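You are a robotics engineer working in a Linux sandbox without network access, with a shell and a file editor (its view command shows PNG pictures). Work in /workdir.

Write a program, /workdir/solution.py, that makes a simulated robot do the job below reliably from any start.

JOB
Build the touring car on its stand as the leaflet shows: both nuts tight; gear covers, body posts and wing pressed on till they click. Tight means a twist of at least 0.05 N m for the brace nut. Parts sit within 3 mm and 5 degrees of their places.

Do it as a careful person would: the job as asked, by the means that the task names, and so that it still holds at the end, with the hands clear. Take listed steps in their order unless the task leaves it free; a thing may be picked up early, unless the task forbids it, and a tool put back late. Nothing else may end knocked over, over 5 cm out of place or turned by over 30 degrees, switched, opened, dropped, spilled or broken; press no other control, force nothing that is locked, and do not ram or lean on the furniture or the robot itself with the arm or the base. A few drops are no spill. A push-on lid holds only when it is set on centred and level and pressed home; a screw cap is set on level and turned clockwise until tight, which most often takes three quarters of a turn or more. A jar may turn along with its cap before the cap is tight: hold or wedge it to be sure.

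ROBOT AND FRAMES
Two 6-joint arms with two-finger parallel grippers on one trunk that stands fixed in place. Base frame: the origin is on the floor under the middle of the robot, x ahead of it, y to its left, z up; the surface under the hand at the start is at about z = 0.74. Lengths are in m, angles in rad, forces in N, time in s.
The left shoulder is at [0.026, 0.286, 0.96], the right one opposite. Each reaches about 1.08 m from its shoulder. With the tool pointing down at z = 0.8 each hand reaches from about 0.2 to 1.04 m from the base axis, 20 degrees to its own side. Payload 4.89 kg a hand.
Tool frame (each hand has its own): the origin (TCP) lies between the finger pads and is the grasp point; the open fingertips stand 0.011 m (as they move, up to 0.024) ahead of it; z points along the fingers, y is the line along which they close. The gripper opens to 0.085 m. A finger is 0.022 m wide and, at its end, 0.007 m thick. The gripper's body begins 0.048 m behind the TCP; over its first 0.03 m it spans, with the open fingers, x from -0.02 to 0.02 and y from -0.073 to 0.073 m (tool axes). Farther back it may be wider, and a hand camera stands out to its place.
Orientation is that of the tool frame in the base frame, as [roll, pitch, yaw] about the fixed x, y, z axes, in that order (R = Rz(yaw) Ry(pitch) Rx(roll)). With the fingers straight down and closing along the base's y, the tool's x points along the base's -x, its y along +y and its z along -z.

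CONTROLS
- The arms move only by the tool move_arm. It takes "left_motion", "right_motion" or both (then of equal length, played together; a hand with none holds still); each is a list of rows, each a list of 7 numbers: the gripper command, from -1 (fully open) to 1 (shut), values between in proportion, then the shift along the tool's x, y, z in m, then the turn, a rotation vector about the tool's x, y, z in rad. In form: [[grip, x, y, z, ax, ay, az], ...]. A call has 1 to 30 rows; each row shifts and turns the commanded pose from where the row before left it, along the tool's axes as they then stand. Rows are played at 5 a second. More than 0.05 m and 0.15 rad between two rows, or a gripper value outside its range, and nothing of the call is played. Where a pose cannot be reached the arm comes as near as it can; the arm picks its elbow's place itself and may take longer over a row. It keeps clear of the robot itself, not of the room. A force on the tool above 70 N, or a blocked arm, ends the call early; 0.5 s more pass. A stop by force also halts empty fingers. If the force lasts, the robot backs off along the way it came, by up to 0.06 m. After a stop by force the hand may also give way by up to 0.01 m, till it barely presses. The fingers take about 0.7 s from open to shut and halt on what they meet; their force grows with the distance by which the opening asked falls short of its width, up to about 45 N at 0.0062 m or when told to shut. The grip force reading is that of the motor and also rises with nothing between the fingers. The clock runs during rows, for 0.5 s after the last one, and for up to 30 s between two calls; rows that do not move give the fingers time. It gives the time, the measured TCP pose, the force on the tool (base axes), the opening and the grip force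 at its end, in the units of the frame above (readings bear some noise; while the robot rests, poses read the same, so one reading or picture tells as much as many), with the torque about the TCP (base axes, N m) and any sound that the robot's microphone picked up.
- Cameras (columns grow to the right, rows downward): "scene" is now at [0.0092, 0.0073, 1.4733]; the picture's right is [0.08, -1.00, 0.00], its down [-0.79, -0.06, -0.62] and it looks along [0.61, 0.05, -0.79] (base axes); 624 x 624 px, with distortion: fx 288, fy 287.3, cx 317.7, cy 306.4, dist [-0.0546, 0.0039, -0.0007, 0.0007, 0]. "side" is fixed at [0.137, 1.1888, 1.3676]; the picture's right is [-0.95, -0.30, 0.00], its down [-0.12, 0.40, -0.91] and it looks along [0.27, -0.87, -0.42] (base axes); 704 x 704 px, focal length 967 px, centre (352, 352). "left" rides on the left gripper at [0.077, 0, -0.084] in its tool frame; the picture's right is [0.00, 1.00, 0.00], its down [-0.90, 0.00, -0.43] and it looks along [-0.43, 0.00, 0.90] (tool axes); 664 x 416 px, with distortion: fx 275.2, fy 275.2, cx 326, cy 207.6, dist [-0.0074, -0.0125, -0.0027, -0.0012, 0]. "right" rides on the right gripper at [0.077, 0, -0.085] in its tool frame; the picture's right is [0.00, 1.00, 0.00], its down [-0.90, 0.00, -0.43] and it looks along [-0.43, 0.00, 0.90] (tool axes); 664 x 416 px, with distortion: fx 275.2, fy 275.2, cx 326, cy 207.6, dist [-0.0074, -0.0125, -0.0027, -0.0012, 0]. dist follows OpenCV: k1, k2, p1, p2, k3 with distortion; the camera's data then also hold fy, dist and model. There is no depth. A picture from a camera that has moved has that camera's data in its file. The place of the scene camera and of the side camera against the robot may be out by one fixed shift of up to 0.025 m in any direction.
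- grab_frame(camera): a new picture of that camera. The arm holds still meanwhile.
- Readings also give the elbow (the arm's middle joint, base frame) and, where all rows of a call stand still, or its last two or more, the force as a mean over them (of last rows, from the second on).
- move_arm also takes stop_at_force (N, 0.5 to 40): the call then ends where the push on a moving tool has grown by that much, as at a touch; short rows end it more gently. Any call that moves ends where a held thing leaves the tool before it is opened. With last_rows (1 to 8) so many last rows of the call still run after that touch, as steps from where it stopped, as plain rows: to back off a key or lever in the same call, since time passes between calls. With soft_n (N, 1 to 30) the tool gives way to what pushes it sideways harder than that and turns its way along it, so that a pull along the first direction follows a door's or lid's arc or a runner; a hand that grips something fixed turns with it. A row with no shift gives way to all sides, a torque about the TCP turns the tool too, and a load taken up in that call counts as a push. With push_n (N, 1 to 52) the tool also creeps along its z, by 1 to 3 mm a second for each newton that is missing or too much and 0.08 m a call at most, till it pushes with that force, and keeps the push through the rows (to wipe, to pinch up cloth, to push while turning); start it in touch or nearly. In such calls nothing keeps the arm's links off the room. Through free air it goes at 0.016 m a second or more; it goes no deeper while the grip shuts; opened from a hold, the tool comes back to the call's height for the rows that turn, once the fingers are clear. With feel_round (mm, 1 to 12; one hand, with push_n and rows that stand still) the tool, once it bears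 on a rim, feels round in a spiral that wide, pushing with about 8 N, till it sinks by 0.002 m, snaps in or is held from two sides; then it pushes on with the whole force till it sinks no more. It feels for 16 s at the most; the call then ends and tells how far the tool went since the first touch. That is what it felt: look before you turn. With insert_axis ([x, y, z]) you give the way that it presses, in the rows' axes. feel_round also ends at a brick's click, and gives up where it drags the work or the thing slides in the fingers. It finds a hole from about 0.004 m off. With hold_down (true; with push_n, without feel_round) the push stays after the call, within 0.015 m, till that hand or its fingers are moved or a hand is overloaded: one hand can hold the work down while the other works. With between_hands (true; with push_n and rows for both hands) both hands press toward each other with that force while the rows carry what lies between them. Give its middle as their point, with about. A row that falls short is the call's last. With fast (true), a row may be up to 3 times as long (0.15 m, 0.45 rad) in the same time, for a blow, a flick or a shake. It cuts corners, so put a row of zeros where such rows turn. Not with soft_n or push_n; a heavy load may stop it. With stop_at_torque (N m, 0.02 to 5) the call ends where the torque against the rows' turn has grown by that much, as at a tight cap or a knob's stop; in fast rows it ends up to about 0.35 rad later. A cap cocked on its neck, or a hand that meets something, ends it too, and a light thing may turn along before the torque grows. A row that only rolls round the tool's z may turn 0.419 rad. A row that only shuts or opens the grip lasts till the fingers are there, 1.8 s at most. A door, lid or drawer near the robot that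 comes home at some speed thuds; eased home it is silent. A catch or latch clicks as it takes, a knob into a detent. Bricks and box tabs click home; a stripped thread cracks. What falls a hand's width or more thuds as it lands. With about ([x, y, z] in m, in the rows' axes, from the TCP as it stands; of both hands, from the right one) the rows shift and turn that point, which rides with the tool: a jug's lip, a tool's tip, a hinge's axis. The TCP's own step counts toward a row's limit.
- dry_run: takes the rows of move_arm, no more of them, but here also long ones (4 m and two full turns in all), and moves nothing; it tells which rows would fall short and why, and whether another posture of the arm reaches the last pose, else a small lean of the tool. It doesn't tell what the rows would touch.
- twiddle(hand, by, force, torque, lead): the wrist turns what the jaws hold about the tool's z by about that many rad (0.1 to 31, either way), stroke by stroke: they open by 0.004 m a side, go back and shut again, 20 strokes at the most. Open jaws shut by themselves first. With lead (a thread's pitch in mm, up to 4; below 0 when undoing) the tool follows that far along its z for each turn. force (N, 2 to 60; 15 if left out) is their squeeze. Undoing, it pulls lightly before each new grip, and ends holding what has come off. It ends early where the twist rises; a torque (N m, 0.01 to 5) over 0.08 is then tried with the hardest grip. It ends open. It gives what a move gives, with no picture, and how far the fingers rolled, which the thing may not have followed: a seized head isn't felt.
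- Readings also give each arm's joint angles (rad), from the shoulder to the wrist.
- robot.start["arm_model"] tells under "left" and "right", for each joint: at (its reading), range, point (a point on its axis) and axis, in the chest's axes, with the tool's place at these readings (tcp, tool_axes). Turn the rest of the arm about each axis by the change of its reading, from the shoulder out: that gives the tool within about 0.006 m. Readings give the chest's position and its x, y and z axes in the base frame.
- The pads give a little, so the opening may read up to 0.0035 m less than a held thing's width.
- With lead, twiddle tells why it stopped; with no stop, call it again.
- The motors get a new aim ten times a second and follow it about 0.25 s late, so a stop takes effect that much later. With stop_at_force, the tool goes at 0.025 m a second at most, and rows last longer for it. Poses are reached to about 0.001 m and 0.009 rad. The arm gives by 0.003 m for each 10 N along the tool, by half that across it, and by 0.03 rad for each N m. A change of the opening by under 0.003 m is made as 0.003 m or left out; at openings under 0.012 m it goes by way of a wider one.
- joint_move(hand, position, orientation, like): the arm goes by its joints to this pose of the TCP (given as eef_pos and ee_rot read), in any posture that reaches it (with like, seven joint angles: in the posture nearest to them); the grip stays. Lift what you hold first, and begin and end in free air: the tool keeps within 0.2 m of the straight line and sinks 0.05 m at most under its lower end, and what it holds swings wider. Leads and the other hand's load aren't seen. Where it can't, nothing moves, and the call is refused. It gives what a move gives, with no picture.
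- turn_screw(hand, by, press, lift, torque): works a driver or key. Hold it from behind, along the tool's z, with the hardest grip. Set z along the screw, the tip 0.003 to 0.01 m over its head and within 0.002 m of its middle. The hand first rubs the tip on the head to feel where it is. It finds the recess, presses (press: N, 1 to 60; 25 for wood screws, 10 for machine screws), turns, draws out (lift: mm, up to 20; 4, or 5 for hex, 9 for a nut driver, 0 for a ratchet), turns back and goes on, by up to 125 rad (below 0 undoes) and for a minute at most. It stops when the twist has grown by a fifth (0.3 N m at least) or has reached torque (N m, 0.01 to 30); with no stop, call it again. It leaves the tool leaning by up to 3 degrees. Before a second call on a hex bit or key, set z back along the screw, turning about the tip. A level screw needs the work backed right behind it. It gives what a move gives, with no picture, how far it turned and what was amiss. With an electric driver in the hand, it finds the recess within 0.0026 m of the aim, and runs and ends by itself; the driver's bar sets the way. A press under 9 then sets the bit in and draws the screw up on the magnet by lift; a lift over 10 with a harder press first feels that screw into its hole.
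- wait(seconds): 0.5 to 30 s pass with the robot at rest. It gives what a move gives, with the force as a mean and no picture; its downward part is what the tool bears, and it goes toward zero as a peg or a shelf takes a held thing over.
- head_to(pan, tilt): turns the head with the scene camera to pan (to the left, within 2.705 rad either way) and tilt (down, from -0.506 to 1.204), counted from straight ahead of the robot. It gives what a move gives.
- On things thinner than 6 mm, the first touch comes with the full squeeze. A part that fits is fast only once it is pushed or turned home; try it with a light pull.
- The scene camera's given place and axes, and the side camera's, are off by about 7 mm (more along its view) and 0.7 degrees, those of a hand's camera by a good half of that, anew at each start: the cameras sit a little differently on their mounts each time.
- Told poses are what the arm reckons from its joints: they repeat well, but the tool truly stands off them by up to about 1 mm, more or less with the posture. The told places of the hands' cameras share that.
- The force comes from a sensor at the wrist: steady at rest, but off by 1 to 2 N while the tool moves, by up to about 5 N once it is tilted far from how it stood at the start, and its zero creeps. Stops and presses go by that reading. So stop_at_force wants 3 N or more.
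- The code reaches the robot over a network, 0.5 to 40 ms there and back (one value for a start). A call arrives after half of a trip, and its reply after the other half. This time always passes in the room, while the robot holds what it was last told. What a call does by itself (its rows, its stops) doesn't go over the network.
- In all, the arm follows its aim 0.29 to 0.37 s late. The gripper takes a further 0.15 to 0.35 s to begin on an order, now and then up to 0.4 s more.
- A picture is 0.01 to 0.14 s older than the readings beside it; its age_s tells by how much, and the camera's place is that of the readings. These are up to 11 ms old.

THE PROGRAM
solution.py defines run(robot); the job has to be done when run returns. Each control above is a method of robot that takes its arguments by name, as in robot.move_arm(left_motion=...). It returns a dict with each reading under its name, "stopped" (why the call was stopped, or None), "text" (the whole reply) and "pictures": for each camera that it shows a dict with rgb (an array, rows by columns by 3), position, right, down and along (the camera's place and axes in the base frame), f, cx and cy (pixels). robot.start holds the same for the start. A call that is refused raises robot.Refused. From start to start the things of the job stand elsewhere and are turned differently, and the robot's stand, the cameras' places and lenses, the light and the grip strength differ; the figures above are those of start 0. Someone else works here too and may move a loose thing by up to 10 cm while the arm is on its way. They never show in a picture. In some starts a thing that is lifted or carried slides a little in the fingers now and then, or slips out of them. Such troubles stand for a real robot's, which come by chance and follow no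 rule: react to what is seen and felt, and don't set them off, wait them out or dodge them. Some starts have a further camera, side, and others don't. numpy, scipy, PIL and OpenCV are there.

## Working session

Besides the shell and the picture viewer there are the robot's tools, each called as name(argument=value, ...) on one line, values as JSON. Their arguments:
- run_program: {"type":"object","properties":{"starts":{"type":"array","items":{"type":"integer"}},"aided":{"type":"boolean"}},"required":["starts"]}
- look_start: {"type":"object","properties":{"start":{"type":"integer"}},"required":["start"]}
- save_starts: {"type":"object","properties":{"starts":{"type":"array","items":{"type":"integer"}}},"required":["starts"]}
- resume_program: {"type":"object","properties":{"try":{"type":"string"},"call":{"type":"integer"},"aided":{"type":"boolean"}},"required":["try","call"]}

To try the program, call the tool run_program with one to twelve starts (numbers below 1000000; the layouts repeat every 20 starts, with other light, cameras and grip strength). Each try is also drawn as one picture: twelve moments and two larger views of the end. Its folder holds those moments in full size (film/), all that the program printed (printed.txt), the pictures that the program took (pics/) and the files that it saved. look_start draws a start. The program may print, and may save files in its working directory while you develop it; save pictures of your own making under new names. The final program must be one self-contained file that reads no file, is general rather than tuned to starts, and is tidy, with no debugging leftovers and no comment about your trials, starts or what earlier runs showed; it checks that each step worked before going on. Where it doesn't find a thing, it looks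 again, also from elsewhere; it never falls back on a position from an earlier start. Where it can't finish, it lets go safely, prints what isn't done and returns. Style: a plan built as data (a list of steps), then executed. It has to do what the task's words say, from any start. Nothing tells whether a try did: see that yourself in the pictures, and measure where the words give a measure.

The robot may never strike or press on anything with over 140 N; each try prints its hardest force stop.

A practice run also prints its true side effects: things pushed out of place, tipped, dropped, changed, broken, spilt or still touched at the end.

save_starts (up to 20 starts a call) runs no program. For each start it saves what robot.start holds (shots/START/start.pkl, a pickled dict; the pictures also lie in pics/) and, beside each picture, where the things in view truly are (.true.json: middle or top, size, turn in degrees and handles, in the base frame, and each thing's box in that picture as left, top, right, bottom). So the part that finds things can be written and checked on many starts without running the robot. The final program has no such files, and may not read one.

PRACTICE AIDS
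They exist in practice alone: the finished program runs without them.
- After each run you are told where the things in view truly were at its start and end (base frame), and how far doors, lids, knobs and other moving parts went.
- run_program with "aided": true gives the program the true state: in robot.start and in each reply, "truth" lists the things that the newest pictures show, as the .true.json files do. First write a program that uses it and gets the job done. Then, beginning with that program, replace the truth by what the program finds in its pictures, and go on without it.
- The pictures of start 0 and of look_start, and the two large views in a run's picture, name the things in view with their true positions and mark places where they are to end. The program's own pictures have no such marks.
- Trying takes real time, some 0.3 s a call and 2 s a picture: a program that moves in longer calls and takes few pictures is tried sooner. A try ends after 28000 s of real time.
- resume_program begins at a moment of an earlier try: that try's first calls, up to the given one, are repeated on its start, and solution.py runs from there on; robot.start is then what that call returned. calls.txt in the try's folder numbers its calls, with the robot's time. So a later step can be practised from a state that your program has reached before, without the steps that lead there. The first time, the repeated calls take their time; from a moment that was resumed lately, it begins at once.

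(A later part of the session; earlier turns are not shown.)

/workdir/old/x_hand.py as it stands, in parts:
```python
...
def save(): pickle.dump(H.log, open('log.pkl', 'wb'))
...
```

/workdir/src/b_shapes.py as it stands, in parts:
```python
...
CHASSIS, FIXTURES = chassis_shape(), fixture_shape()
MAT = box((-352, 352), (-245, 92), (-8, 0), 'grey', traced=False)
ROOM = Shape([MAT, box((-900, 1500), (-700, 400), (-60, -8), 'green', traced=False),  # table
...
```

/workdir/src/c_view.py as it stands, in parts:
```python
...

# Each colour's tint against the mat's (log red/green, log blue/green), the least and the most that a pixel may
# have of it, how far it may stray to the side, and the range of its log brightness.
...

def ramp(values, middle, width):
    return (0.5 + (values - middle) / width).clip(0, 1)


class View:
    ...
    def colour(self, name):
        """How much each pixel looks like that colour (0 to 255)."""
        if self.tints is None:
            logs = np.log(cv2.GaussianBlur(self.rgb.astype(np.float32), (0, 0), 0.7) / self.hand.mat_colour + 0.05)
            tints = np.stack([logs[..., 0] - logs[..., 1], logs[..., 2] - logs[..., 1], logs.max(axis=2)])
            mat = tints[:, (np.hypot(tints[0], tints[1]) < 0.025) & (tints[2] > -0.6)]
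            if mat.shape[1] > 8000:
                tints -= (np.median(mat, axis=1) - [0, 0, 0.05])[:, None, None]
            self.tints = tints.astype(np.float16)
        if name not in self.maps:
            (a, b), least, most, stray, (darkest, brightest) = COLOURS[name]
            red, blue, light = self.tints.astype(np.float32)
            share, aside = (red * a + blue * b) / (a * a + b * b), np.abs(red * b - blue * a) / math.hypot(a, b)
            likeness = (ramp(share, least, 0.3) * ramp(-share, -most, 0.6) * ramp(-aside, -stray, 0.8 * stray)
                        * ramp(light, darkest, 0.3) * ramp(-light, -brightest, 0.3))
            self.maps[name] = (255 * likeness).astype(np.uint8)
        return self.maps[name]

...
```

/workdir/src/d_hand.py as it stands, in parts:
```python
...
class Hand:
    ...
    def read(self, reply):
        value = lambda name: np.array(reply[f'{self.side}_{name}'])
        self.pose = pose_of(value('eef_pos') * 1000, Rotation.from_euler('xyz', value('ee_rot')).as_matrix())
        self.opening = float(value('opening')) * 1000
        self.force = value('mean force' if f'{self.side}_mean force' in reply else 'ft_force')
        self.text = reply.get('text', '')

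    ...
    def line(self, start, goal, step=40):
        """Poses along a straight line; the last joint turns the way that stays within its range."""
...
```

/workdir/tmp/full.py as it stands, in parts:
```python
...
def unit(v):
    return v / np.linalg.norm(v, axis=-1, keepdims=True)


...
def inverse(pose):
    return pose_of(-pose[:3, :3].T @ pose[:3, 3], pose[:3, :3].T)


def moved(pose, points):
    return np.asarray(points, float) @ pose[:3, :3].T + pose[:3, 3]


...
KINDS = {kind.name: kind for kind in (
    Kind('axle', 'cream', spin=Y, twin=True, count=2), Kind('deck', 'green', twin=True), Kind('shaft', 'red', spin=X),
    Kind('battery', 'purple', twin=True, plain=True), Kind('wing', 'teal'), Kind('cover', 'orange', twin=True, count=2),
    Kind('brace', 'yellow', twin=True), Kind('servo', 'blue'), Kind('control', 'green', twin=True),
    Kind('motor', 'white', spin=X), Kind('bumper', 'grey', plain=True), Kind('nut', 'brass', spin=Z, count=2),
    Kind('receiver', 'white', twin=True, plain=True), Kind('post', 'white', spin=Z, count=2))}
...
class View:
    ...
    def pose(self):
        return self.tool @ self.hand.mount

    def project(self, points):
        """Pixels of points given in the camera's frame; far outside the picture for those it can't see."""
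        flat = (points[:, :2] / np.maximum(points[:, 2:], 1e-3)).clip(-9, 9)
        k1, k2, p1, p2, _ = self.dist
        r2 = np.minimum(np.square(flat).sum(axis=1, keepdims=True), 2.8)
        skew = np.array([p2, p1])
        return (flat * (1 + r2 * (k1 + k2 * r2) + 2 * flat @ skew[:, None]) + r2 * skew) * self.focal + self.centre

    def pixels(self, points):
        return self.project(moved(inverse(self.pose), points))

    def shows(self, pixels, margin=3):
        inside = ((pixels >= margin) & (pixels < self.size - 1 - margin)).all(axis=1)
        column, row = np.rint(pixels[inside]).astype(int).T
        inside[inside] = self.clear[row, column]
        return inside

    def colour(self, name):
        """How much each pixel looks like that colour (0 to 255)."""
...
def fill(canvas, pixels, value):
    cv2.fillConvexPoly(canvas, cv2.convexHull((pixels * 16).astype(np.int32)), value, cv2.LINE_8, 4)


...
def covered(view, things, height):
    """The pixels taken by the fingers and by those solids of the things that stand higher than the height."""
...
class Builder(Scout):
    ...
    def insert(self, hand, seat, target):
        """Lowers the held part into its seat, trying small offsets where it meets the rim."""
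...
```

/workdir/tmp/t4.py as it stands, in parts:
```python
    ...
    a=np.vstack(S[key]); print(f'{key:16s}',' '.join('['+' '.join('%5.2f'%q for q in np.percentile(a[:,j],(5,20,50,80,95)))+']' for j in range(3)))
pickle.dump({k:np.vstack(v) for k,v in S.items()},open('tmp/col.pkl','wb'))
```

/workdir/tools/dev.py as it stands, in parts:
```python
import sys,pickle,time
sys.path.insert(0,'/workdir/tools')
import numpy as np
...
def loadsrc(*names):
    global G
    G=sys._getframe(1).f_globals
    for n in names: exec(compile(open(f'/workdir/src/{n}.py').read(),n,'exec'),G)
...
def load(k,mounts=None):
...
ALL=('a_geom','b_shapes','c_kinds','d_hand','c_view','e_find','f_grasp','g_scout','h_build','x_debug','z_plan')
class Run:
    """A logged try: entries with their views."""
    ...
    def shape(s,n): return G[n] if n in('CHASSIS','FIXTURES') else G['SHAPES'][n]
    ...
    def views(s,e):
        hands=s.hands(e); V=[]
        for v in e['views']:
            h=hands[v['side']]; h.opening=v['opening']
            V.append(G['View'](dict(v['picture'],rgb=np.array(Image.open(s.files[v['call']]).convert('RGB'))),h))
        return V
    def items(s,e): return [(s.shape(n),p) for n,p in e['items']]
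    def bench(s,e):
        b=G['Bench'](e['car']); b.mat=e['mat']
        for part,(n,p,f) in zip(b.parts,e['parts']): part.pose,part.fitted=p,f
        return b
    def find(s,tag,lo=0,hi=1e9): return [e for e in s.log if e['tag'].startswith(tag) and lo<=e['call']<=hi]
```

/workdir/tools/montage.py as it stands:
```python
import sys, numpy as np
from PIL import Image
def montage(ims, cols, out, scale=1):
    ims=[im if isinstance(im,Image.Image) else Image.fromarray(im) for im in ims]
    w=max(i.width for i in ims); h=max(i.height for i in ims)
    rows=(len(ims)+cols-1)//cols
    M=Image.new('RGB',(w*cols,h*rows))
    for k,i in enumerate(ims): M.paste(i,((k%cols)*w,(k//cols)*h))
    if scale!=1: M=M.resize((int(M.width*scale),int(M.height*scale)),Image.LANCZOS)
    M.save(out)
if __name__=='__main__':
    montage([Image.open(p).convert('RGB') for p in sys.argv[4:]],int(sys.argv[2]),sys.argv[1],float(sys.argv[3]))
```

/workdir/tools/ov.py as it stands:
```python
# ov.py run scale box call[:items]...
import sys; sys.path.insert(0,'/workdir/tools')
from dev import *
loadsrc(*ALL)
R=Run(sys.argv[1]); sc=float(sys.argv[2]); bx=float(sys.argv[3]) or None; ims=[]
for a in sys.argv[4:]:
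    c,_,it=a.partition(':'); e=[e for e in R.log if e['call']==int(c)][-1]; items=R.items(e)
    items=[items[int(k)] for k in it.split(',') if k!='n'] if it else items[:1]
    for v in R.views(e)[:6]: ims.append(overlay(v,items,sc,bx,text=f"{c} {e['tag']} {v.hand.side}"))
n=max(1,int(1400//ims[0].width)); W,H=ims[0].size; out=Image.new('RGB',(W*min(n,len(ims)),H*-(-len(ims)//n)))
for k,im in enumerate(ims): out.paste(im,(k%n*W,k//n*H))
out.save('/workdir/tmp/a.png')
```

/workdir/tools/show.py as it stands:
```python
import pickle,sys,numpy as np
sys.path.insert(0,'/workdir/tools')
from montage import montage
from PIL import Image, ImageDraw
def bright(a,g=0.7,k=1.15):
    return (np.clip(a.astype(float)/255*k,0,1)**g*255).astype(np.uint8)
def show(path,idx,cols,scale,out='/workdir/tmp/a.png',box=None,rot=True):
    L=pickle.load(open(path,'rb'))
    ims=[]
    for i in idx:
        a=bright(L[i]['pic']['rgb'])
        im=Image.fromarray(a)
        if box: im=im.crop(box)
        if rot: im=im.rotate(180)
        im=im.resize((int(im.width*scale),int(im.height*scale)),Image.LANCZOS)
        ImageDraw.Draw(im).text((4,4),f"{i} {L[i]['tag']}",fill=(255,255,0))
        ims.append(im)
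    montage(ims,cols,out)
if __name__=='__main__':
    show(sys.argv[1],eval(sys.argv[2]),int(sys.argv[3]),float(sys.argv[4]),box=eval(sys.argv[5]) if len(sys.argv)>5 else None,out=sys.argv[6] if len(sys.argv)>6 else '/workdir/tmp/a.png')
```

View /workdir/tmp/a.png

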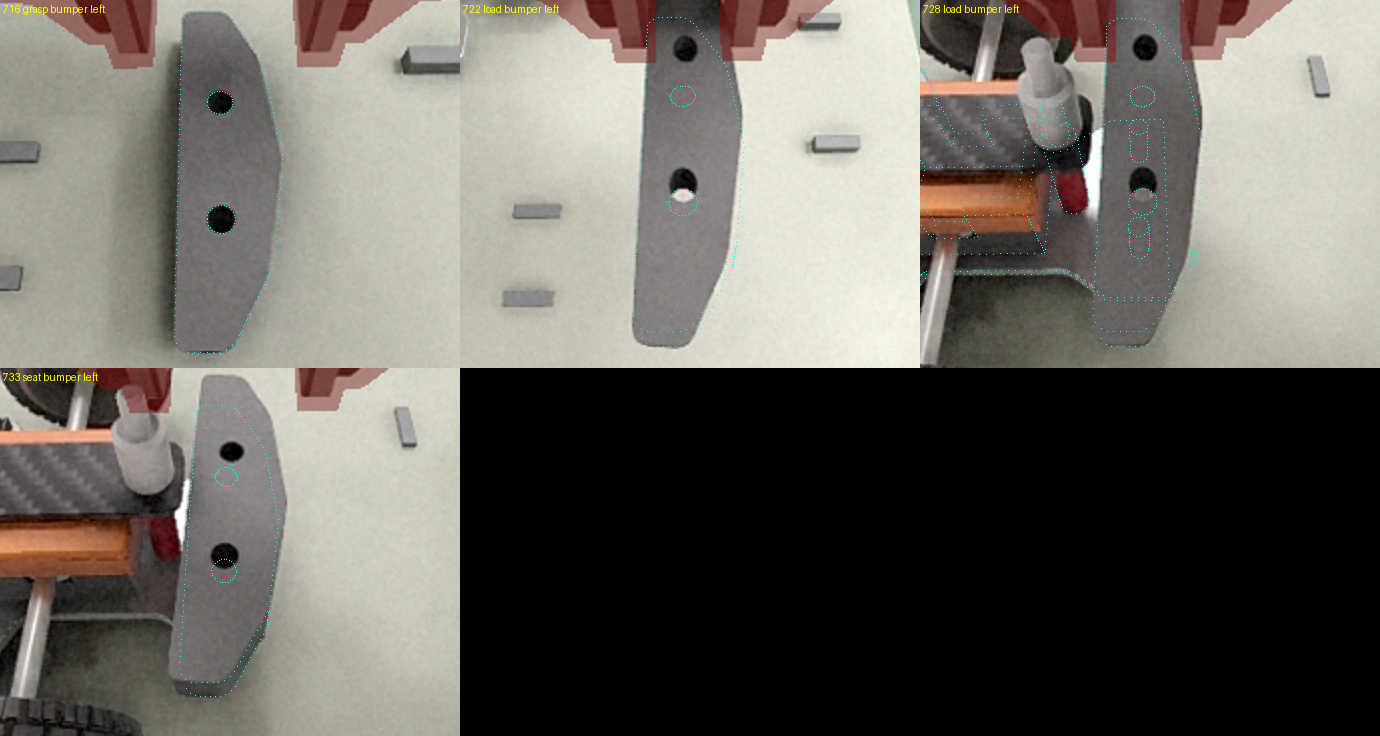

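View /workdir/runs/016_start107/pics/792_left.png

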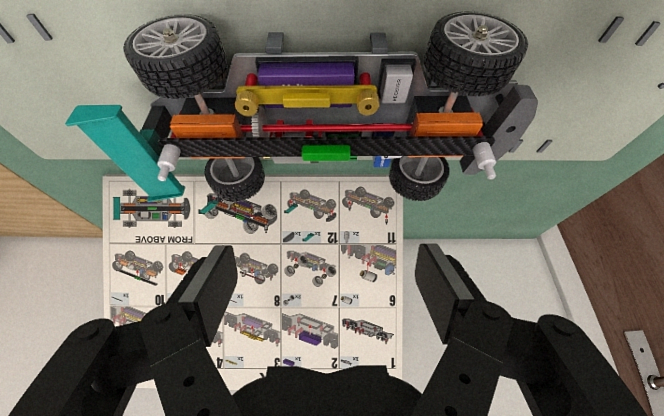

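```bash
cd /workdir && sed -n '90,140p' tools/dev.py; ls runs/016_start116/film; sed -n '496,503p' runs/016_start116/calls.txt; grep -n "bumper" -A8 runs/013_start4/notes.txt | tail -22 | cut -c1-200; grep -v "^right\|^left\|^chest\|^head" runs/016_start119/notes.txt | cut -c1-200 | awk '$1>598' | head -40
```

```text
    def shape(s,n): return G[n] if n in('CHASSIS','FIXTURES') else G['SHAPES'][n]
    def hands(s,e):
        out={}
        for side,h in e['hands'].items():
            H=G['Hand'](s,side); H.mount,H.mat_colour,H.pose,H.asked=h['mount'],h['mat_colour'],h['pose'],h['asked']; H.aim=H.pose; H.calibrated=True; out[side]=H
        return out
    def views(s,e):
        hands=s.hands(e); V=[]
        for v in e['views']:
            h=hands[v['side']]; h.opening=v['opening']
            V.append(G['View'](dict(v['picture'],rgb=np.array(Image.open(s.files[v['call']]).convert('RGB'))),h))
        return V
    def items(s,e): return [(s.shape(n),p) for n,p in e['items']]
    def bench(s,e):
        b=G['Bench'](e['car']); b.mat=e['mat']
        for part,(n,p,f) in zip(b.parts,e['parts']): part.pose,part.fitted=p,f
        return b
    def find(s,tag,lo=0,hi=1e9): return [e for e in s.log if e['tag'].startswith(tag) and lo<=e['call']<=hi]
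00_0s.png
01_36s.png
02_84s.png
03_131s.png
04_166s.png
05_210s.png
06_401s.png
07_518s.png
08_726s.png
09_897s.png
10_1244s.png
11_1401s.png
496 1289.3 s move_arm
497 1296.1 s move_arm
498 1298.2 s move_arm
499 1303.2 s move_arm
500 1305.2 s move_arm
501 1306.5 s move_arm
502 1307.6 s move_arm
503 1312.6 s move_arm
16:  54   105   found bumper 0.74 ([-233.1 -133.3 9.2] 0 90) 0
17-  54   105   found nut 0.67 ([314.3 -122.4 6.9] 0 106) 0
18-  54   105   found nut 0.64 ([-328.9 -129.1 8.7] 0 102) 0
19-  54   105   found receiver 0.66 ([151.8 -42.9 8.4] 0 -93) 0
20-  54   105   found post 0.69 ([-343.3 -44.3 8.8] 90 -85) 0
21-  54   105   found post 0.66 ([297.1 -77.1 6.9] 90 -168) 0
22-  54   105 fit the battery at (14, -35, 22)
23-  60   142   located battery 0.71 ([-272.5 -202.7 10.1] 0 -174) (1.02 0.00)
24-  60   142   move left seat c1.3 w30+12/8 tip[0.0 0.0 10.0] lean 0/0 pull 0
--
362:1036  2034 fit the bumper at (-151.5, 0, 22)
363:1044  2049   located bumper 0.72 ([-232.5 -132.8 9.2] 0 90) (0.77 0.01)
364-1044  2049   move left seat c4.6 w25+12/8 tip[-1.5 30.0 7.0] lean 0/0 pull 0
365-1049  2063     before grasp [-0.5 0.4 0.0] 0.24 0.55 0.91
366-1057  2073     gripped 18.9 of 25 off [-0.1 -0.4 0.7] [-0.3 -0.2 0.3] [0.0 -0.3 1.3]
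367-1060  2076     load ((([1.4 -0.0 0.1] 0.03) 32.2 0.20 0.69) (([0.7 0.0 23.8] -1.56) 39.5 0.22 0.88))
368-1066  2087     car [0.6 -0.9 -0.3] [0.0 -0.1 0.4] 0.34 578
369-1066  2087     load ((([-0.3 -0.0 -0.0] -0.17) 29.1 0.16 0.86) (([2.6 -0.1 -1.5] 7.34) 28.8 0.14 0.87))
370-1070  2095     peck (0 0) height -3.18 off [-0.4 -0.0] [0.3 -0.1 1.2]
371-1073  2098     car [-0.4 0.2 0.4] [-0.1 -0.0 -0.3] 0.32 630
 599  1535     before grasp [-0.7 0.1 -0.0] 0.02 0.52 0.49
 601  1538     left (stopped in row 7 (left hand): the force on the tool changed by as much as was asked; the commanded pose now lies on the row's line, as far along as the tool got) [0.5 0.1 0.2]
 601  1538 !! Trying again: the fingers met something at the post
 610  1557   located post 0.66 ([-377.1 58.2 -2.5] 90 166) (0.64 0.00)
 610  1557   move left seat c8.7 w13+7/8 tip[4.2 0.0 7.3] lean 45/45 pull 0
 615  1571     before grasp [-3.6 0.8 0.0] 0.60 0.51 0.49
 615  1571 !! Trying again: the post is no longer where it was
 624  1590   located post 0.65 ([-377.2 58.1 -2.7] 90 165) (0.26 0.01)
 624  1590   move left seat c8.7 w13+7/8 tip[4.2 0.0 7.3] lean 45/45 pull 0
 629  1604     before grasp [-3.8 0.8 0.0] 0.80 0.51 0.49
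 629  1604 !! Trying again: the post is no longer where it was
 638  1622   located post 0.67 ([-377.2 57.9 -2.3] 90 165) (0.37 0.00)
 638  1622   move left seat c8.7 w13+7/8 tip[4.2 0.0 7.3] lean 45/45 pull 0
 643  1636     before grasp [-2.5 0.6 0.0] 0.86 0.53 0.48
 645  1640     left (stopped in row 7 (left hand): the force on the tool changed by as much as was asked; the commanded pose now lies on the row's line, as far along as the tool got) [0.1 0.0 0.2]
 645  1640 !! Trying again: the fingers met something at the post
 654  1658   located post 0.66 ([-377.1 58.1 -1.9] 90 165) (0.43 0.00)
 654  1658   move left seat c8.7 w13+12/8 tip[4.2 0.0 7.3] lean 45/45 pull 0
 659  1672     before grasp [-1.5 0.4 0.0] 0.54 0.57 0.49
 661  1675     left (stopped in row 7 (left hand): the force on the tool changed by as much as was asked; the commanded pose now lies on the row's line, as far along as the tool got) [0.1 -0.2 0.8]
 661  1675 !! Trying again: the fingers met something at the post
 670  1693   located post 0.65 ([-377.2 57.9 -1.9] 90 165) (0.24 0.00)
 670  1693   move left seat c8.7 w13+12/8 tip[4.2 0.0 7.3] lean 45/45 pull 0
 675  1707     before grasp [-0.6 -0.2 0.0] 0.84 0.53 0.48
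 677  1710     left (stopped in row 7 (left hand): the force on the tool changed by as much as was asked; the commanded pose now lies on the row's line, as far along as the tool got) [0.4 0.1 -0.2]
 677  1710 !! Trying again: the fingers met something at the post
 677  1710 !! Stopped: the post could not be fitted. Not done: fit the post at (-131, 0, 64.5); fit the post at (131, 0, 64.5); press the posts home; fit the wing at (152, 0, 51); press the wing home;
 677  1710 cpu 101.5 real 2700.2
 688  1741 cpu 101.8 real 2740.1
```

View /workdir/runs/016_start116/film.png

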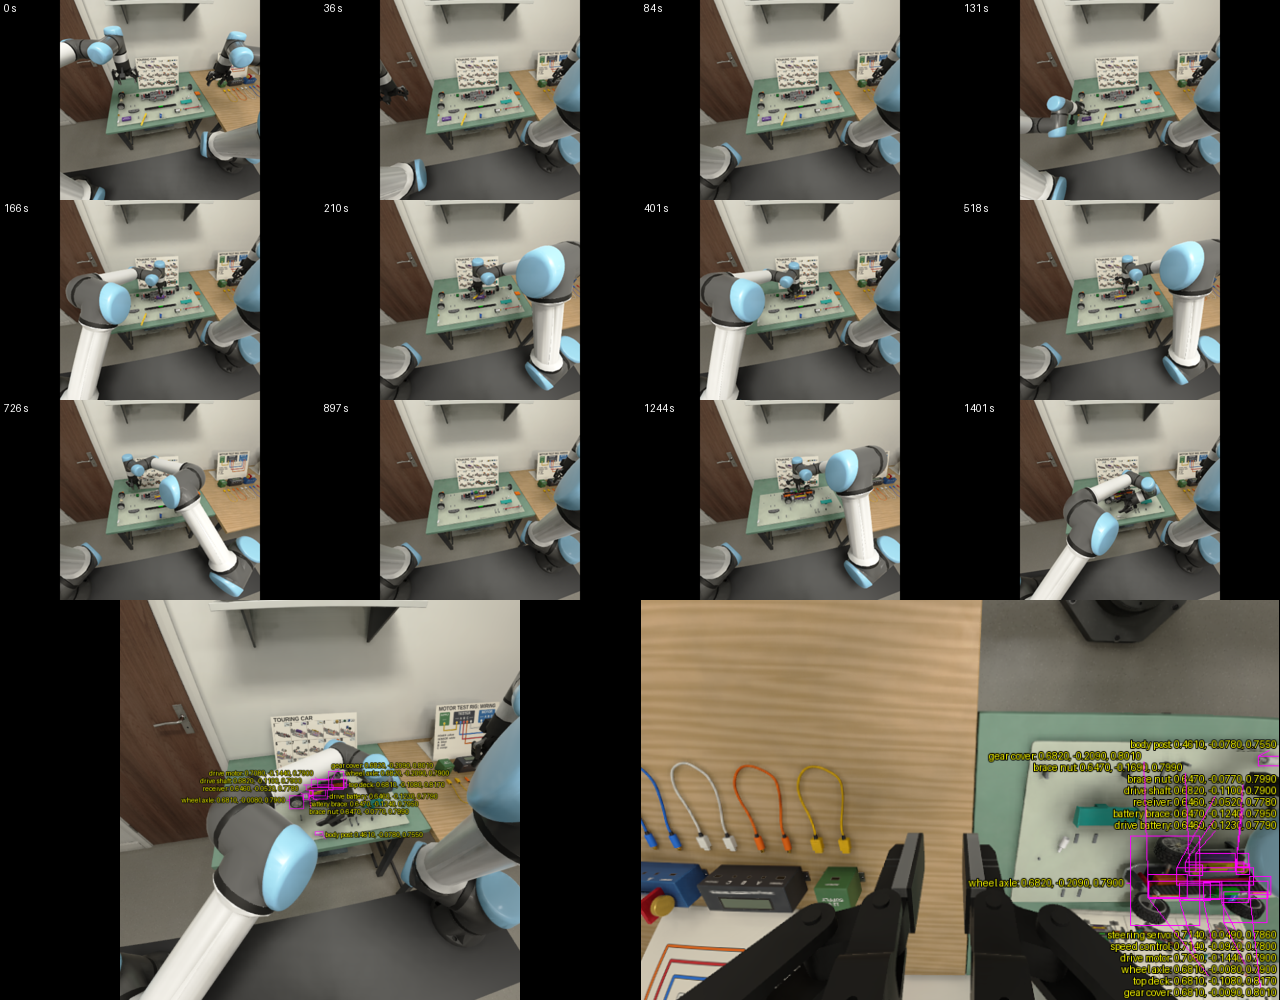

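```bash
cd /workdir && sed -n '78,90p' tools/dev.py; cat > tmp/m1.py <<'E'
import sys; sys.path.insert(0,'/workdir/tools')
from dev import *
loadsrc(*ALL)
import glob
ims=[]
for r in sorted(glob.glob('runs/016_start*')):
    R=Run(r.split('/')[1]); e=R.find('review')[0]; V=R.views(e); b=R.bench(e)
    xs=np.arange(-420,420,0.5); ys=np.arange(-300,160,0.5)
    g=np.stack(np.meshgrid(xs,ys),-1).reshape(-1,2); P=moved(b.mat,np.c_[g,np.zeros(len(g))])
    best=np.full(len(g),1e9); col=np.zeros((len(g),3),np.uint8)
    for v in V:
        px=v.pixels(P); ok=v.shows(px); eye=v.pose[:3,3]
        d=np.linalg.norm(P[:,:2]-eye[:2],axis=1)
        # prefer eyes that lie inside the mat
        u=ok&(d<best); c,rr=np.rint(px[u]).astype(int).T; col[u]=(v.rgb[rr,c]/v.hand.mat_colour*150).clip(0,255); best[u]=d[u]
    im=col.reshape(len(ys),len(xs),3).astype(float); t=np.log((im[...,0]+5)/(im[...,1]+5))
    mat=(np.abs(t)<0.07)&(im[...,1]>90)
    px_=mat[(ys>-230)&(ys<70)].mean(0); py_=mat[:,(np.abs(xs)>180)&(np.abs(xs)<330)].mean(1)
    print(r,xs[px_>0.4][[0,-1]],ys[py_>0.4][[0,-1]])
    ims.append(Image.fromarray(im.astype(np.uint8)))
ims[0].save('tmp/a.png')
E
OMP_NUM_THREADS=1 python tmp/m1.py
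```

```text
        w=w0/(1+((y-A@x)/0.7)**2)**2; H=(A.T@sp.diags(w)@A).toarray(); x=np.linalg.solve(H+20*np.eye(len(x)),A.T@(w*y))
    for si,s in enumerate(shape.solids):
        t=' '.join(f'{l}:{x[q]:+.1f}' for q,(sj,l) in enumerate(lab) if sj==si and H[q,q]>least and abs(x[q])>=thr)
        if t: print(si,s.colour[:3],s.corners.mean(0).round().astype(int).tolist(),t)
ALL=('a_geom','b_shapes','c_kinds','d_hand','c_view','e_find','f_grasp','g_scout','h_build','x_debug','z_plan')
class Run:
    """A logged try: entries with their views."""
    def __init__(s,name):
        import glob
        s.dir=glob.glob(f'/workdir/runs/{name}')[0]; D=pickle.load(open(s.dir+'/log.pkl','rb')); s.log=D['log']; s.start=D['start']
        files=sorted((f for f in glob.glob(s.dir+'/pics/*.png') if not f.split('/')[-1].startswith('000')),key=lambda f:int(f.split('/')[-1].split('_')[0]))
        calls=[int(l.split()[0]) for l in open(s.dir+'/calls.txt') if 'grab_frame' in l]; assert len(calls)==len(files),(len(calls),len(files)); s.files=dict(zip(calls,files))
    def shape(s,n): return G[n] if n in('CHASSIS','FIXTURES') else G['SHAPES'][n]
runs/016_start100 [-365.5  365. ] [-297.    92.5]
runs/016_start101 [-363.5  364. ] [-300.    93.5]
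runs/016_start102 [-365.5  365. ] [-295.   93.]
runs/016_start106 [-365.   364.5] [-300.    92.5]
runs/016_start107 [-365.   364.5] [-300.   159.5]
runs/016_start109 [-364.5  364. ] [-300.    93.5]
runs/016_start112 [-364.5  364.5] [-300.    93.5]
runs/016_start113 [-365.   364.5] [-300.    93.5]
runs/016_start116 [-365.  364.] [-300.   94.]
runs/016_start119 [-365.   363.5] [-300.   159.5]
```

View /workdir/tmp/a.png

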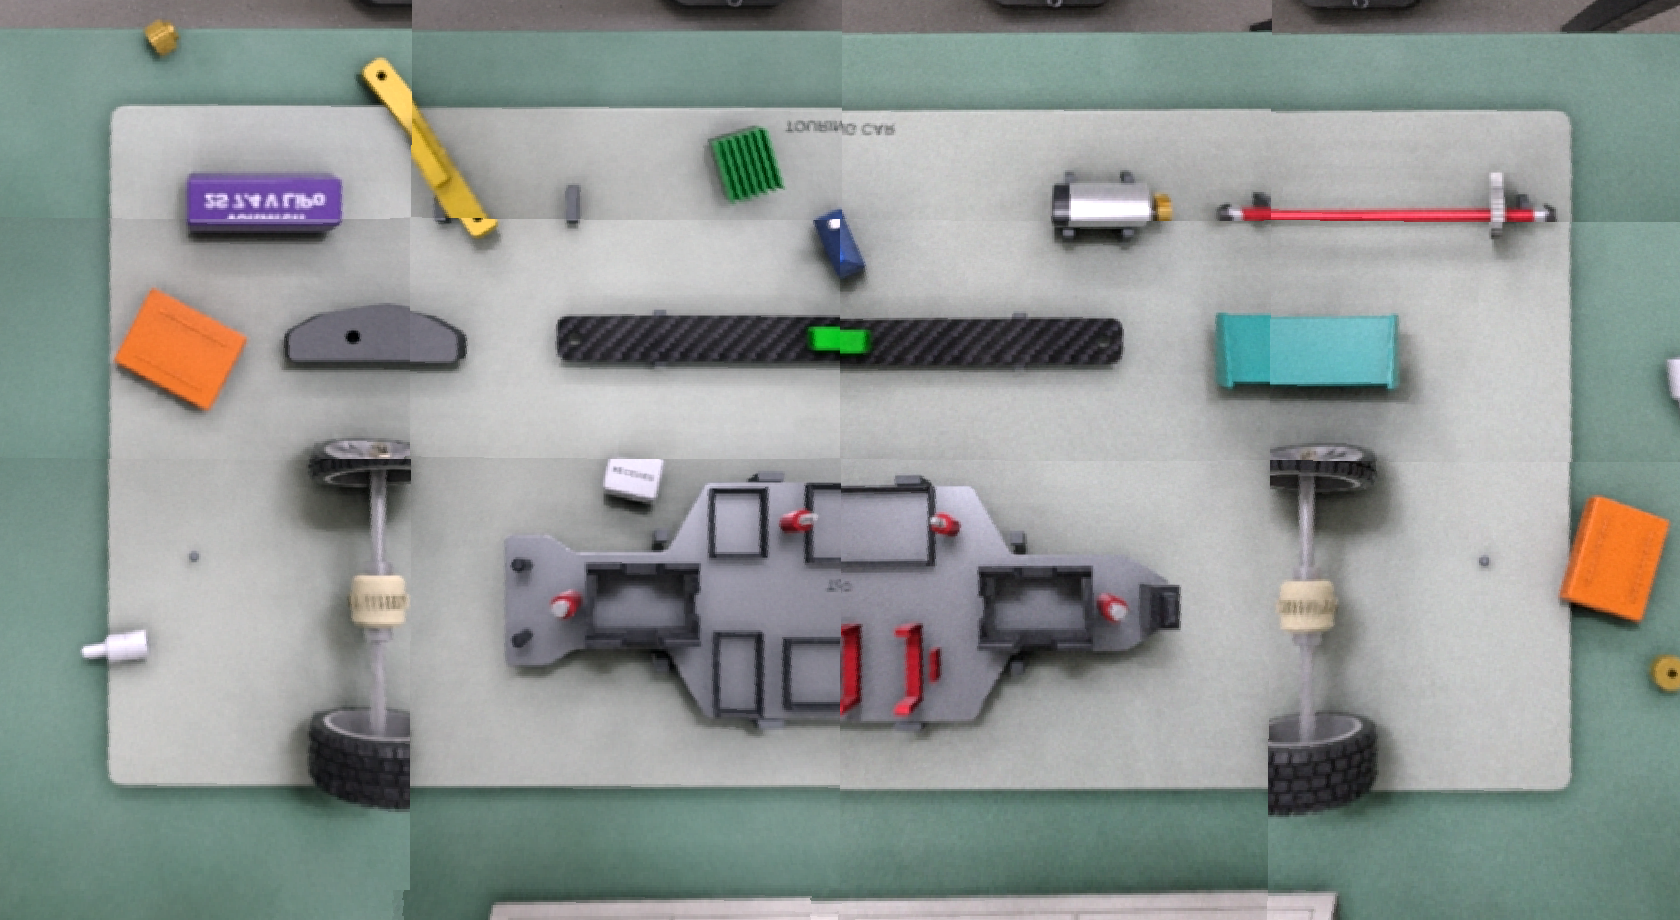

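```bash
cd /workdir && sed -i "s/MAT = box((-352, 352), (-245, 92)/MAT = box((-365, 365), (-246, 94)/" src/b_shapes.py && cat > tmp/c1.py <<'E'
import sys; sys.path.insert(0,'/workdir/tools')
from dev import *
loadsrc(*ALL)
import glob,collections
rows=[]; pix=collections.defaultdict(list)
for r in sorted(glob.glob('runs/016_start*'))+['runs/013_start4']:
    R=Run(r.split('/')[1])
    for e in R.log:
        if not e['tag'].startswith(('locate','grasp','seat','load')): continue
        kind=KINDS[e['tag'].split()[1]]; shape,pose=R.items(e)[0]; b=R.bench(e)
        things=[(s,p) for s,p in b.things() if not (s is shape and np.linalg.norm(p[:3,3]-pose[:3,3])<25)]
        for v in R.views(e):
            local=inverse(v.pose)@pose; px=v.project(moved(local,shape.corners)); can=np.zeros(v.clear.shape,np.uint8)
            cols=sorted({s.colour for s in shape.solids})
            for k in np.argsort(-np.square(moved(local,shape.centres)).sum(1)): fill(can,px[shape.spans[k]],1+cols.index(shape.solids[k].colour))
            cov=covered(v,things,moved(pose,shape.middle)[2]-3) if not e['tag'].startswith('load') else ~v.clear
            for k,c in enumerate(cols):
                m=cv2.erode(((can==k+1)&~cov).astype(np.uint8),np.ones((5,5),np.uint8))>0
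                if m.sum()>40:
                    a=v.colour(c)[m].mean()/255; rows.append((c,kind.name,a,r[-3:],e['call'],e['tag'],v.hand.side))
                    t=v.tints[:,m].T.astype(np.float32); i=np.random.choice(len(t),min(len(t),150),replace=False)
                    pix[c,kind.name].append(np.c_[t[i],v.rgb[m][i],v.colour(c)[m][i]])
pickle.dump((rows,dict(pix)),open('tmp/col.pkl','wb'))
for key in sorted(pix):
    rr=sorted(x[2:] for x in rows if x[:2]==key); a=[x[0] for x in rr]
    print(key,len(a),np.percentile(a,[0,5,25,50]).round(2),[(x[1],x[2]) for x in rr[:3]])
E
OMP_NUM_THREADS=1 python tmp/c1.py; cat > tmp/c2.py <<'E'
import pickle,numpy as np
from PIL import Image,ImageDraw
rows,pix=pickle.load(open('tmp/col.pkl','rb'))
keys=[('orange','cover'),('purple','battery'),('yellow','brace'),('brass','nut'),('teal','wing'),('blue','servo'),('green','control'),('green','deck'),('red','shaft'),('grey','bumper'),('white','post'),('white','receiver')]
o=Image.new('RGB',(1400,1050),(30,30,30)); d=ImageDraw.Draw(o)
for k,key in enumerate(keys):
    P=np.vstack(pix[key]); x0,y0=k%4*350+175,k//4*350+175; s=100 if key[0] not in('grey','white') else 700
    d.line([x0-170,y0,x0+170,y0],fill=(80,80,80)); d.line([x0,y0-170,x0,y0+170],fill=(80,80,80)); d.text((x0-170,y0-170),str(key),fill=(255,255,255))
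    for t in P:
        u,v=t[0]*s,-t[1]*s
        if abs(u)<172 and abs(v)<172: d.point([x0+u,y0+v],fill=(0,200,0) if t[6]>128 else (255,60,60) if t[2]>0.25 else (255,255,0) if t[2]>-0.6 else (80,120,255))
o.save('tmp/a.png')
E
python tmp/c2.py
```

```text
('black', 'axle') 72 [0.16 0.37 0.71 0.81] [('112', 328), ('116', 311), ('rt4', 352)]
('black', 'control') 30 [0.   0.   0.08 0.4 ] [('116', 192), ('119', 199), ('rt4', 207)]
('black', 'deck') 40 [0.8  0.83 0.89 0.95] [('rt4', 721), ('119', 519), ('rt4', 695)]
('black', 'motor') 36 [0.42 0.61 0.69 0.72] [('112', 274), ('112', 262), ('107', 266)]
('black', 'servo') 23 [0.2  0.43 0.53 0.85] [('rt4', 252), ('112', 210), ('107', 215)]
('blue', 'servo') 41 [0.65 0.79 0.91 0.95] [('107', 210), ('116', 220), ('119', 226)]
('brass', 'motor') 36 [0.63 0.65 0.78 0.83] [('112', 274), ('116', 287), ('107', 276)]
('brass', 'nut') 158 [0.   0.7  0.82 0.91] [('116', 150), ('107', 156), ('rt4', 174)]
('cream', 'axle') 72 [0.78 0.83 0.97 0.99] [('107', 302), ('107', 307), ('116', 300)]
('green', 'control') 36 [0.81 0.84 0.91 0.98] [('101', 205), ('112', 189), ('116', 208)]
('green', 'deck') 40 [0.16 0.22 0.35 0.6 ] [('119', 519), ('119', 514), ('rt4', 721)]
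('grey', 'bumper') 17 [0.67 0.73 0.93 0.96] [('112', 306), ('112', 290), ('112', 301)]
('grey', 'shaft') 29 [0.08 0.09 0.34 0.49] [('107', 362), ('116', 375), ('101', 399)]
('orange', 'cover') 124 [0.03 0.03 0.58 0.87] [('101', 605), ('101', 619), ('101', 675)]
('purple', 'battery') 84 [0.32 0.85 0.91 0.93] [('101', 64), ('113', 64), ('113', 59)]
('red', 'shaft') 41 [0.94 0.96 0.99 1.  ] [('112', 414), ('112', 417), ('119', 405)]
('teal', 'wing') 13 [0.79 0.8  0.99 1.  ] [('107', 663), ('rt4', 944), ('107', 674)]
('white', 'axle') 72 [0.61 0.67 0.72 0.79] [('112', 356), ('119', 375), ('107', 316)]
('white', 'motor') 36 [0.61 0.72 0.81 0.87] [('112', 274), ('112', 262), ('119', 308)]
('white', 'post') 98 [0.   0.02 0.67 0.99] [('107', 481), ('rt4', 744), ('107', 630)]
('white', 'receiver') 39 [0.17 0.2  0.79 0.97] [('116', 261), ('101', 288), ('119', 294)]
('white', 'servo') 40 [0.47 0.58 0.92 0.97] [('112', 221), ('116', 236), ('rt4', 263)]
('white', 'shaft') 41 [0.25 0.32 0.45 0.59] [('116', 355), ('116', 355), ('119', 390)]
('yellow', 'brace') 68 [0.47 0.78 0.87 0.94] [('109', 122), ('112', 86), ('107', 93)]
```

View /workdir/tmp/a.png

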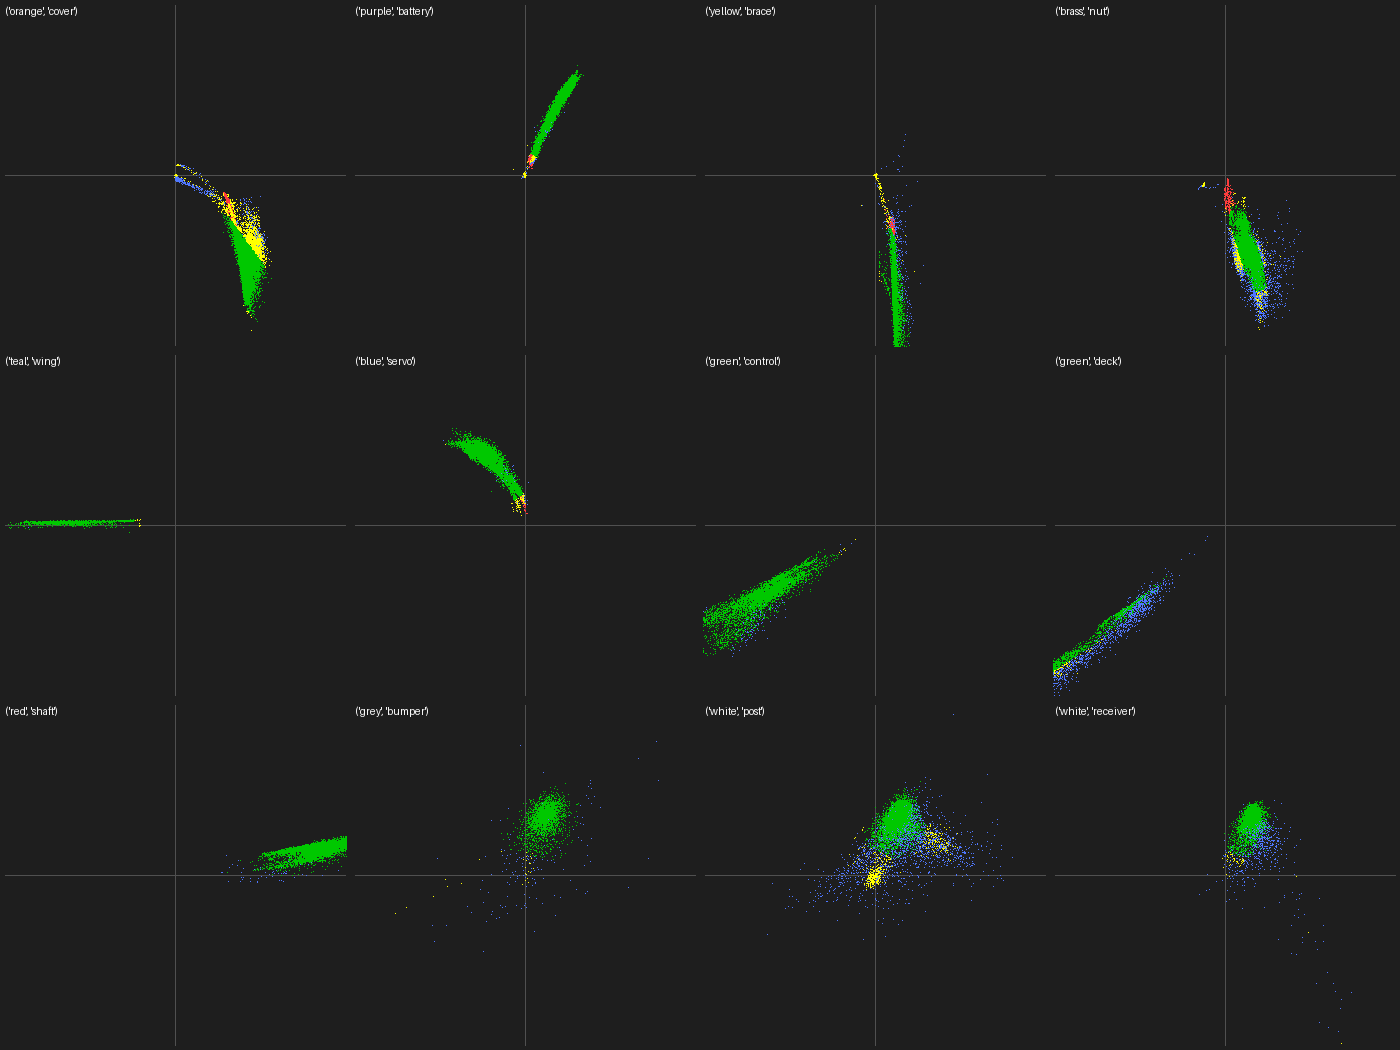

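```bash
cd /workdir && cp -r src old/src_v2 && python - <<'E'
import re
s=open('src/c_view.py').read()
a=s.index("# Each colour's tint"); b=s.index("def ramp")
s=s[:a]+'''# Each colour's palest and deepest tint against the mat's (log red/green, log blue/green), how far a pixel may
# stray to the side of these, and the range of its log brightness.
COLOURS = dict(
    purple=((0.08, 0.17), (0.66, 1.24), 0.12, (-1.6, 0.7)),
    yellow=((0.13, -0.48), (0.36, -2.4), 0.12, (-1.3, 0.9)),
    brass=((0.08, -0.28), (0.37, -1.35), 0.125, (-1.6, 0.7)),
    orange=((0.62, -0.08), (0.82, -1.9), 0.25, (-1.6, 0.9)),
    cream=((0.044, -0.066), (0.15, -0.23), 0.045, (-0.7, 0.7)),
    red=((0.36, 0.07), (2.7, 0.48), 0.2, (-1.8, 0.8)),
    green=((-0.33, -0.27), (-3.5, -2.6), 0.33, (-2.1, 0.7)),
    teal=((-0.36, 0.01), (-2.0, 0.04), 0.16, (-1.5, 0.7)),
    blue=((-0.1, 0.22), (-0.8, 1.24), 0.22, (-1.6, 0.7)),
    white=((0.014, 0.029), (0.075, 0.163), 0.04, (-0.7, 2.0)),
    grey=((0.007, 0.028), (0.048, 0.192), 0.055, (-1.5, -0.02)),
    black=((0.0, 0.0), (0.075, 0.3), 0.12, (-9.0, -0.45)),
)


'''+s[b:]
a=s.index("            (a, b), least"); b=s.index("            self.maps[name] =")
s=s[:a]+'''            pale, deep, stray, (darkest, brightest) = COLOURS[name]
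            red, blue, light = self.tints.astype(np.float32) - np.float32([*pale, 0])[:, None, None]
            a, b = unit(np.subtract(deep, pale)).tolist()
            along, aside = red * a + blue * b, np.abs(red * b - blue * a)
            likeness = (ramp(along, 0, 0.5 * stray) * ramp(-along, -math.dist(pale, deep), stray)
                        * ramp(-aside, -stray, 0.8 * stray) * ramp(light, darkest, 0.3) * ramp(-light, -brightest, 0.3))
'''+s[b:]
open('src/c_view.py','w').write(s)
E
OMP_NUM_THREADS=1 python tmp/c1.py | cut -c1-70 & cat tmp/t6.py; OMP_NUM_THREADS=1 python tools/ov.py 016_start107 3 58 140:0 249:0 460:0 509:0 513:0 539:0 542:0 570:0 598:0 601:0 627:0 630:0 276:0 302:0 357:0 388:0; wait
```

```text
import sys; sys.path.insert(0,'/workdir/tools')
from dev import *
loadsrc('a_geom','b_shapes','c_kinds','d_hand','c_view','e_find')
M=pickle.load(open('data/mounts.pkl','rb'))
if len(sys.argv)==1:
    for k in KINDS.values(): print(k.name,[u.round(2).tolist() for u in k.ups],round(k.key_area))
R={}
for k in eval(sys.argv[1]) if len(sys.argv)>1 else [0]:
    D,hands,V=load(k,M); car=pose_of(D['C'],turn(Z,-90*DEG)); V=[v for v in V if v.tag=='survey']
    bench=Bench(M[k]['leftcar']); bench.mat,w=fit(FIXTURES,bench.mat,V,(2,2,.5,1e-4,1e-4,.01),[(CHASSIS,bench.car)]); things=bench.things()
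    t0=time.time(); line=f'{k}: '; R[k]=[]
    for kind in KINDS.values():
        n=2 if kind.name in('axle','cover','nut','post') else 1
        t=time.time(); res=search(kind,V,bench,things,n); line+=f'{kind.name[:4]}'
        if len(res)<n: line+=' MISSING'
        for sc,p in res[:n]:
            things.append((kind.shape,p)); R[k].append((kind.name,p,sc)); c=moved(p,kind.shape.middle)
            tr=[t for t in D['things'] if NAMES[t['name']]==kind.name]; line+=f' {sc:.2f}'.replace('0.','.')
            if tr:
                t_=min(tr,key=lambda t:np.linalg.norm(np.array(t['centre'])*1e3-c)); e=np.linalg.norm(np.array(t_['centre'])*1e3-c)
                tilt=angle_between(p[:3,2],Z)/DEG; bad=e>3.5 and not(kind.name=='post' and e>100)
                if kind.spin is None or kind.spin[2]: bad|= e<100 and abs(tilt-t_['tilt'])>9
                if kind.spin is None: bad|=abs((heading(p)/DEG-t_['yaw']+(90 if kind.twin else 180))%(180 if kind.twin else 360)-(90 if kind.twin else 180))>5
                if bad: line+=f'!!(e{(c-np.array(t_["centre"])*1e3).round().astype(int)} tilt{tilt:.0f}/{t_["tilt"]} yaw{heading(p)/DEG:.0f}/{t_["yaw"]:.0f})'
        if len(res)>n and res[n][0]>0: line+=f'/{res[n][0]:.2f}'.replace('0.','.')
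        line+=' '
    import re; line=' '.join(re.findall(r'^\d+:|[a-z]+[ .0-9]*!!\(.*?\)|[a-z]+[ .0-9]*/\.[3-9]\d|axle \S+ \S+|\S+ MISSING',line))
    print(line,f'{time.time()-t0:.0f}s',flush=True)
    pickle.dump(R[k],open(f'data/found{k}.pkl','wb'))
('black', 'axle') 72 [0.23 0.48 0.76 0.84] [('112', 328), ('rt4', 355)
('black', 'control') 30 [0.   0.02 0.24 0.5 ] [('116', 192), ('rt4', 2
('black', 'deck') 40 [0.82 0.85 0.9  0.96] [('rt4', 721), ('119', 519)
('black', 'motor') 36 [0.5  0.63 0.7  0.73] [('112', 274), ('112', 262
('black', 'servo') 23 [0.2  0.43 0.53 0.85] [('rt4', 252), ('112', 210
('blue', 'servo') 41 [0.82 0.83 0.93 0.97] [('116', 220), ('107', 210)
('brass', 'motor') 36 [0.69 0.71 0.81 0.88] [('112', 274), ('107', 276
('brass', 'nut') 158 [0.   0.81 0.93 0.97] [('116', 150), ('107', 156)
('cream', 'axle') 72 [0.79 0.85 0.98 0.99] [('107', 302), ('107', 307)
('green', 'control') 36 [0.83 0.88 0.96 0.99] [('101', 197), ('101', 2
('green', 'deck') 40 [0.67 0.73 0.85 0.98] [('119', 519), ('119', 514)
('grey', 'bumper') 17 [0.67 0.73 0.93 0.96] [('112', 306), ('112', 290
('grey', 'shaft') 29 [0.08 0.08 0.34 0.48] [('107', 362), ('116', 375)
('orange', 'cover') 124 [0.43 0.86 0.98 1.  ] [('101', 437), ('101', 5
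('purple', 'battery') 84 [0.33 0.89 0.95 0.97] [('101', 64), ('113', 6
('red', 'shaft') 41 [0.93 0.96 0.99 1.  ] [('112', 414), ('112', 417),
('teal', 'wing') 13 [0.99 0.99 0.99 1.  ] [('rt4', 944), ('107', 674),
('white', 'axle') 72 [0.61 0.67 0.73 0.79] [('112', 356), ('119', 375)
('white', 'motor') 36 [0.61 0.72 0.81 0.87] [('112', 274), ('112', 262
('white', 'post') 98 [0.   0.02 0.68 0.99] [('107', 481), ('rt4', 744)
('white', 'receiver') 39 [0.17 0.2  0.79 0.97] [('116', 261), ('101', 
('white', 'servo') 40 [0.47 0.59 0.92 0.97] [('112', 221), ('116', 236
('white', 'shaft') 41 [0.25 0.32 0.45 0.6 ] [('116', 355), ('116', 355
('yellow', 'brace') 68 [0.73 0.88 0.91 0.98] [('116', 101), ('109', 12
```

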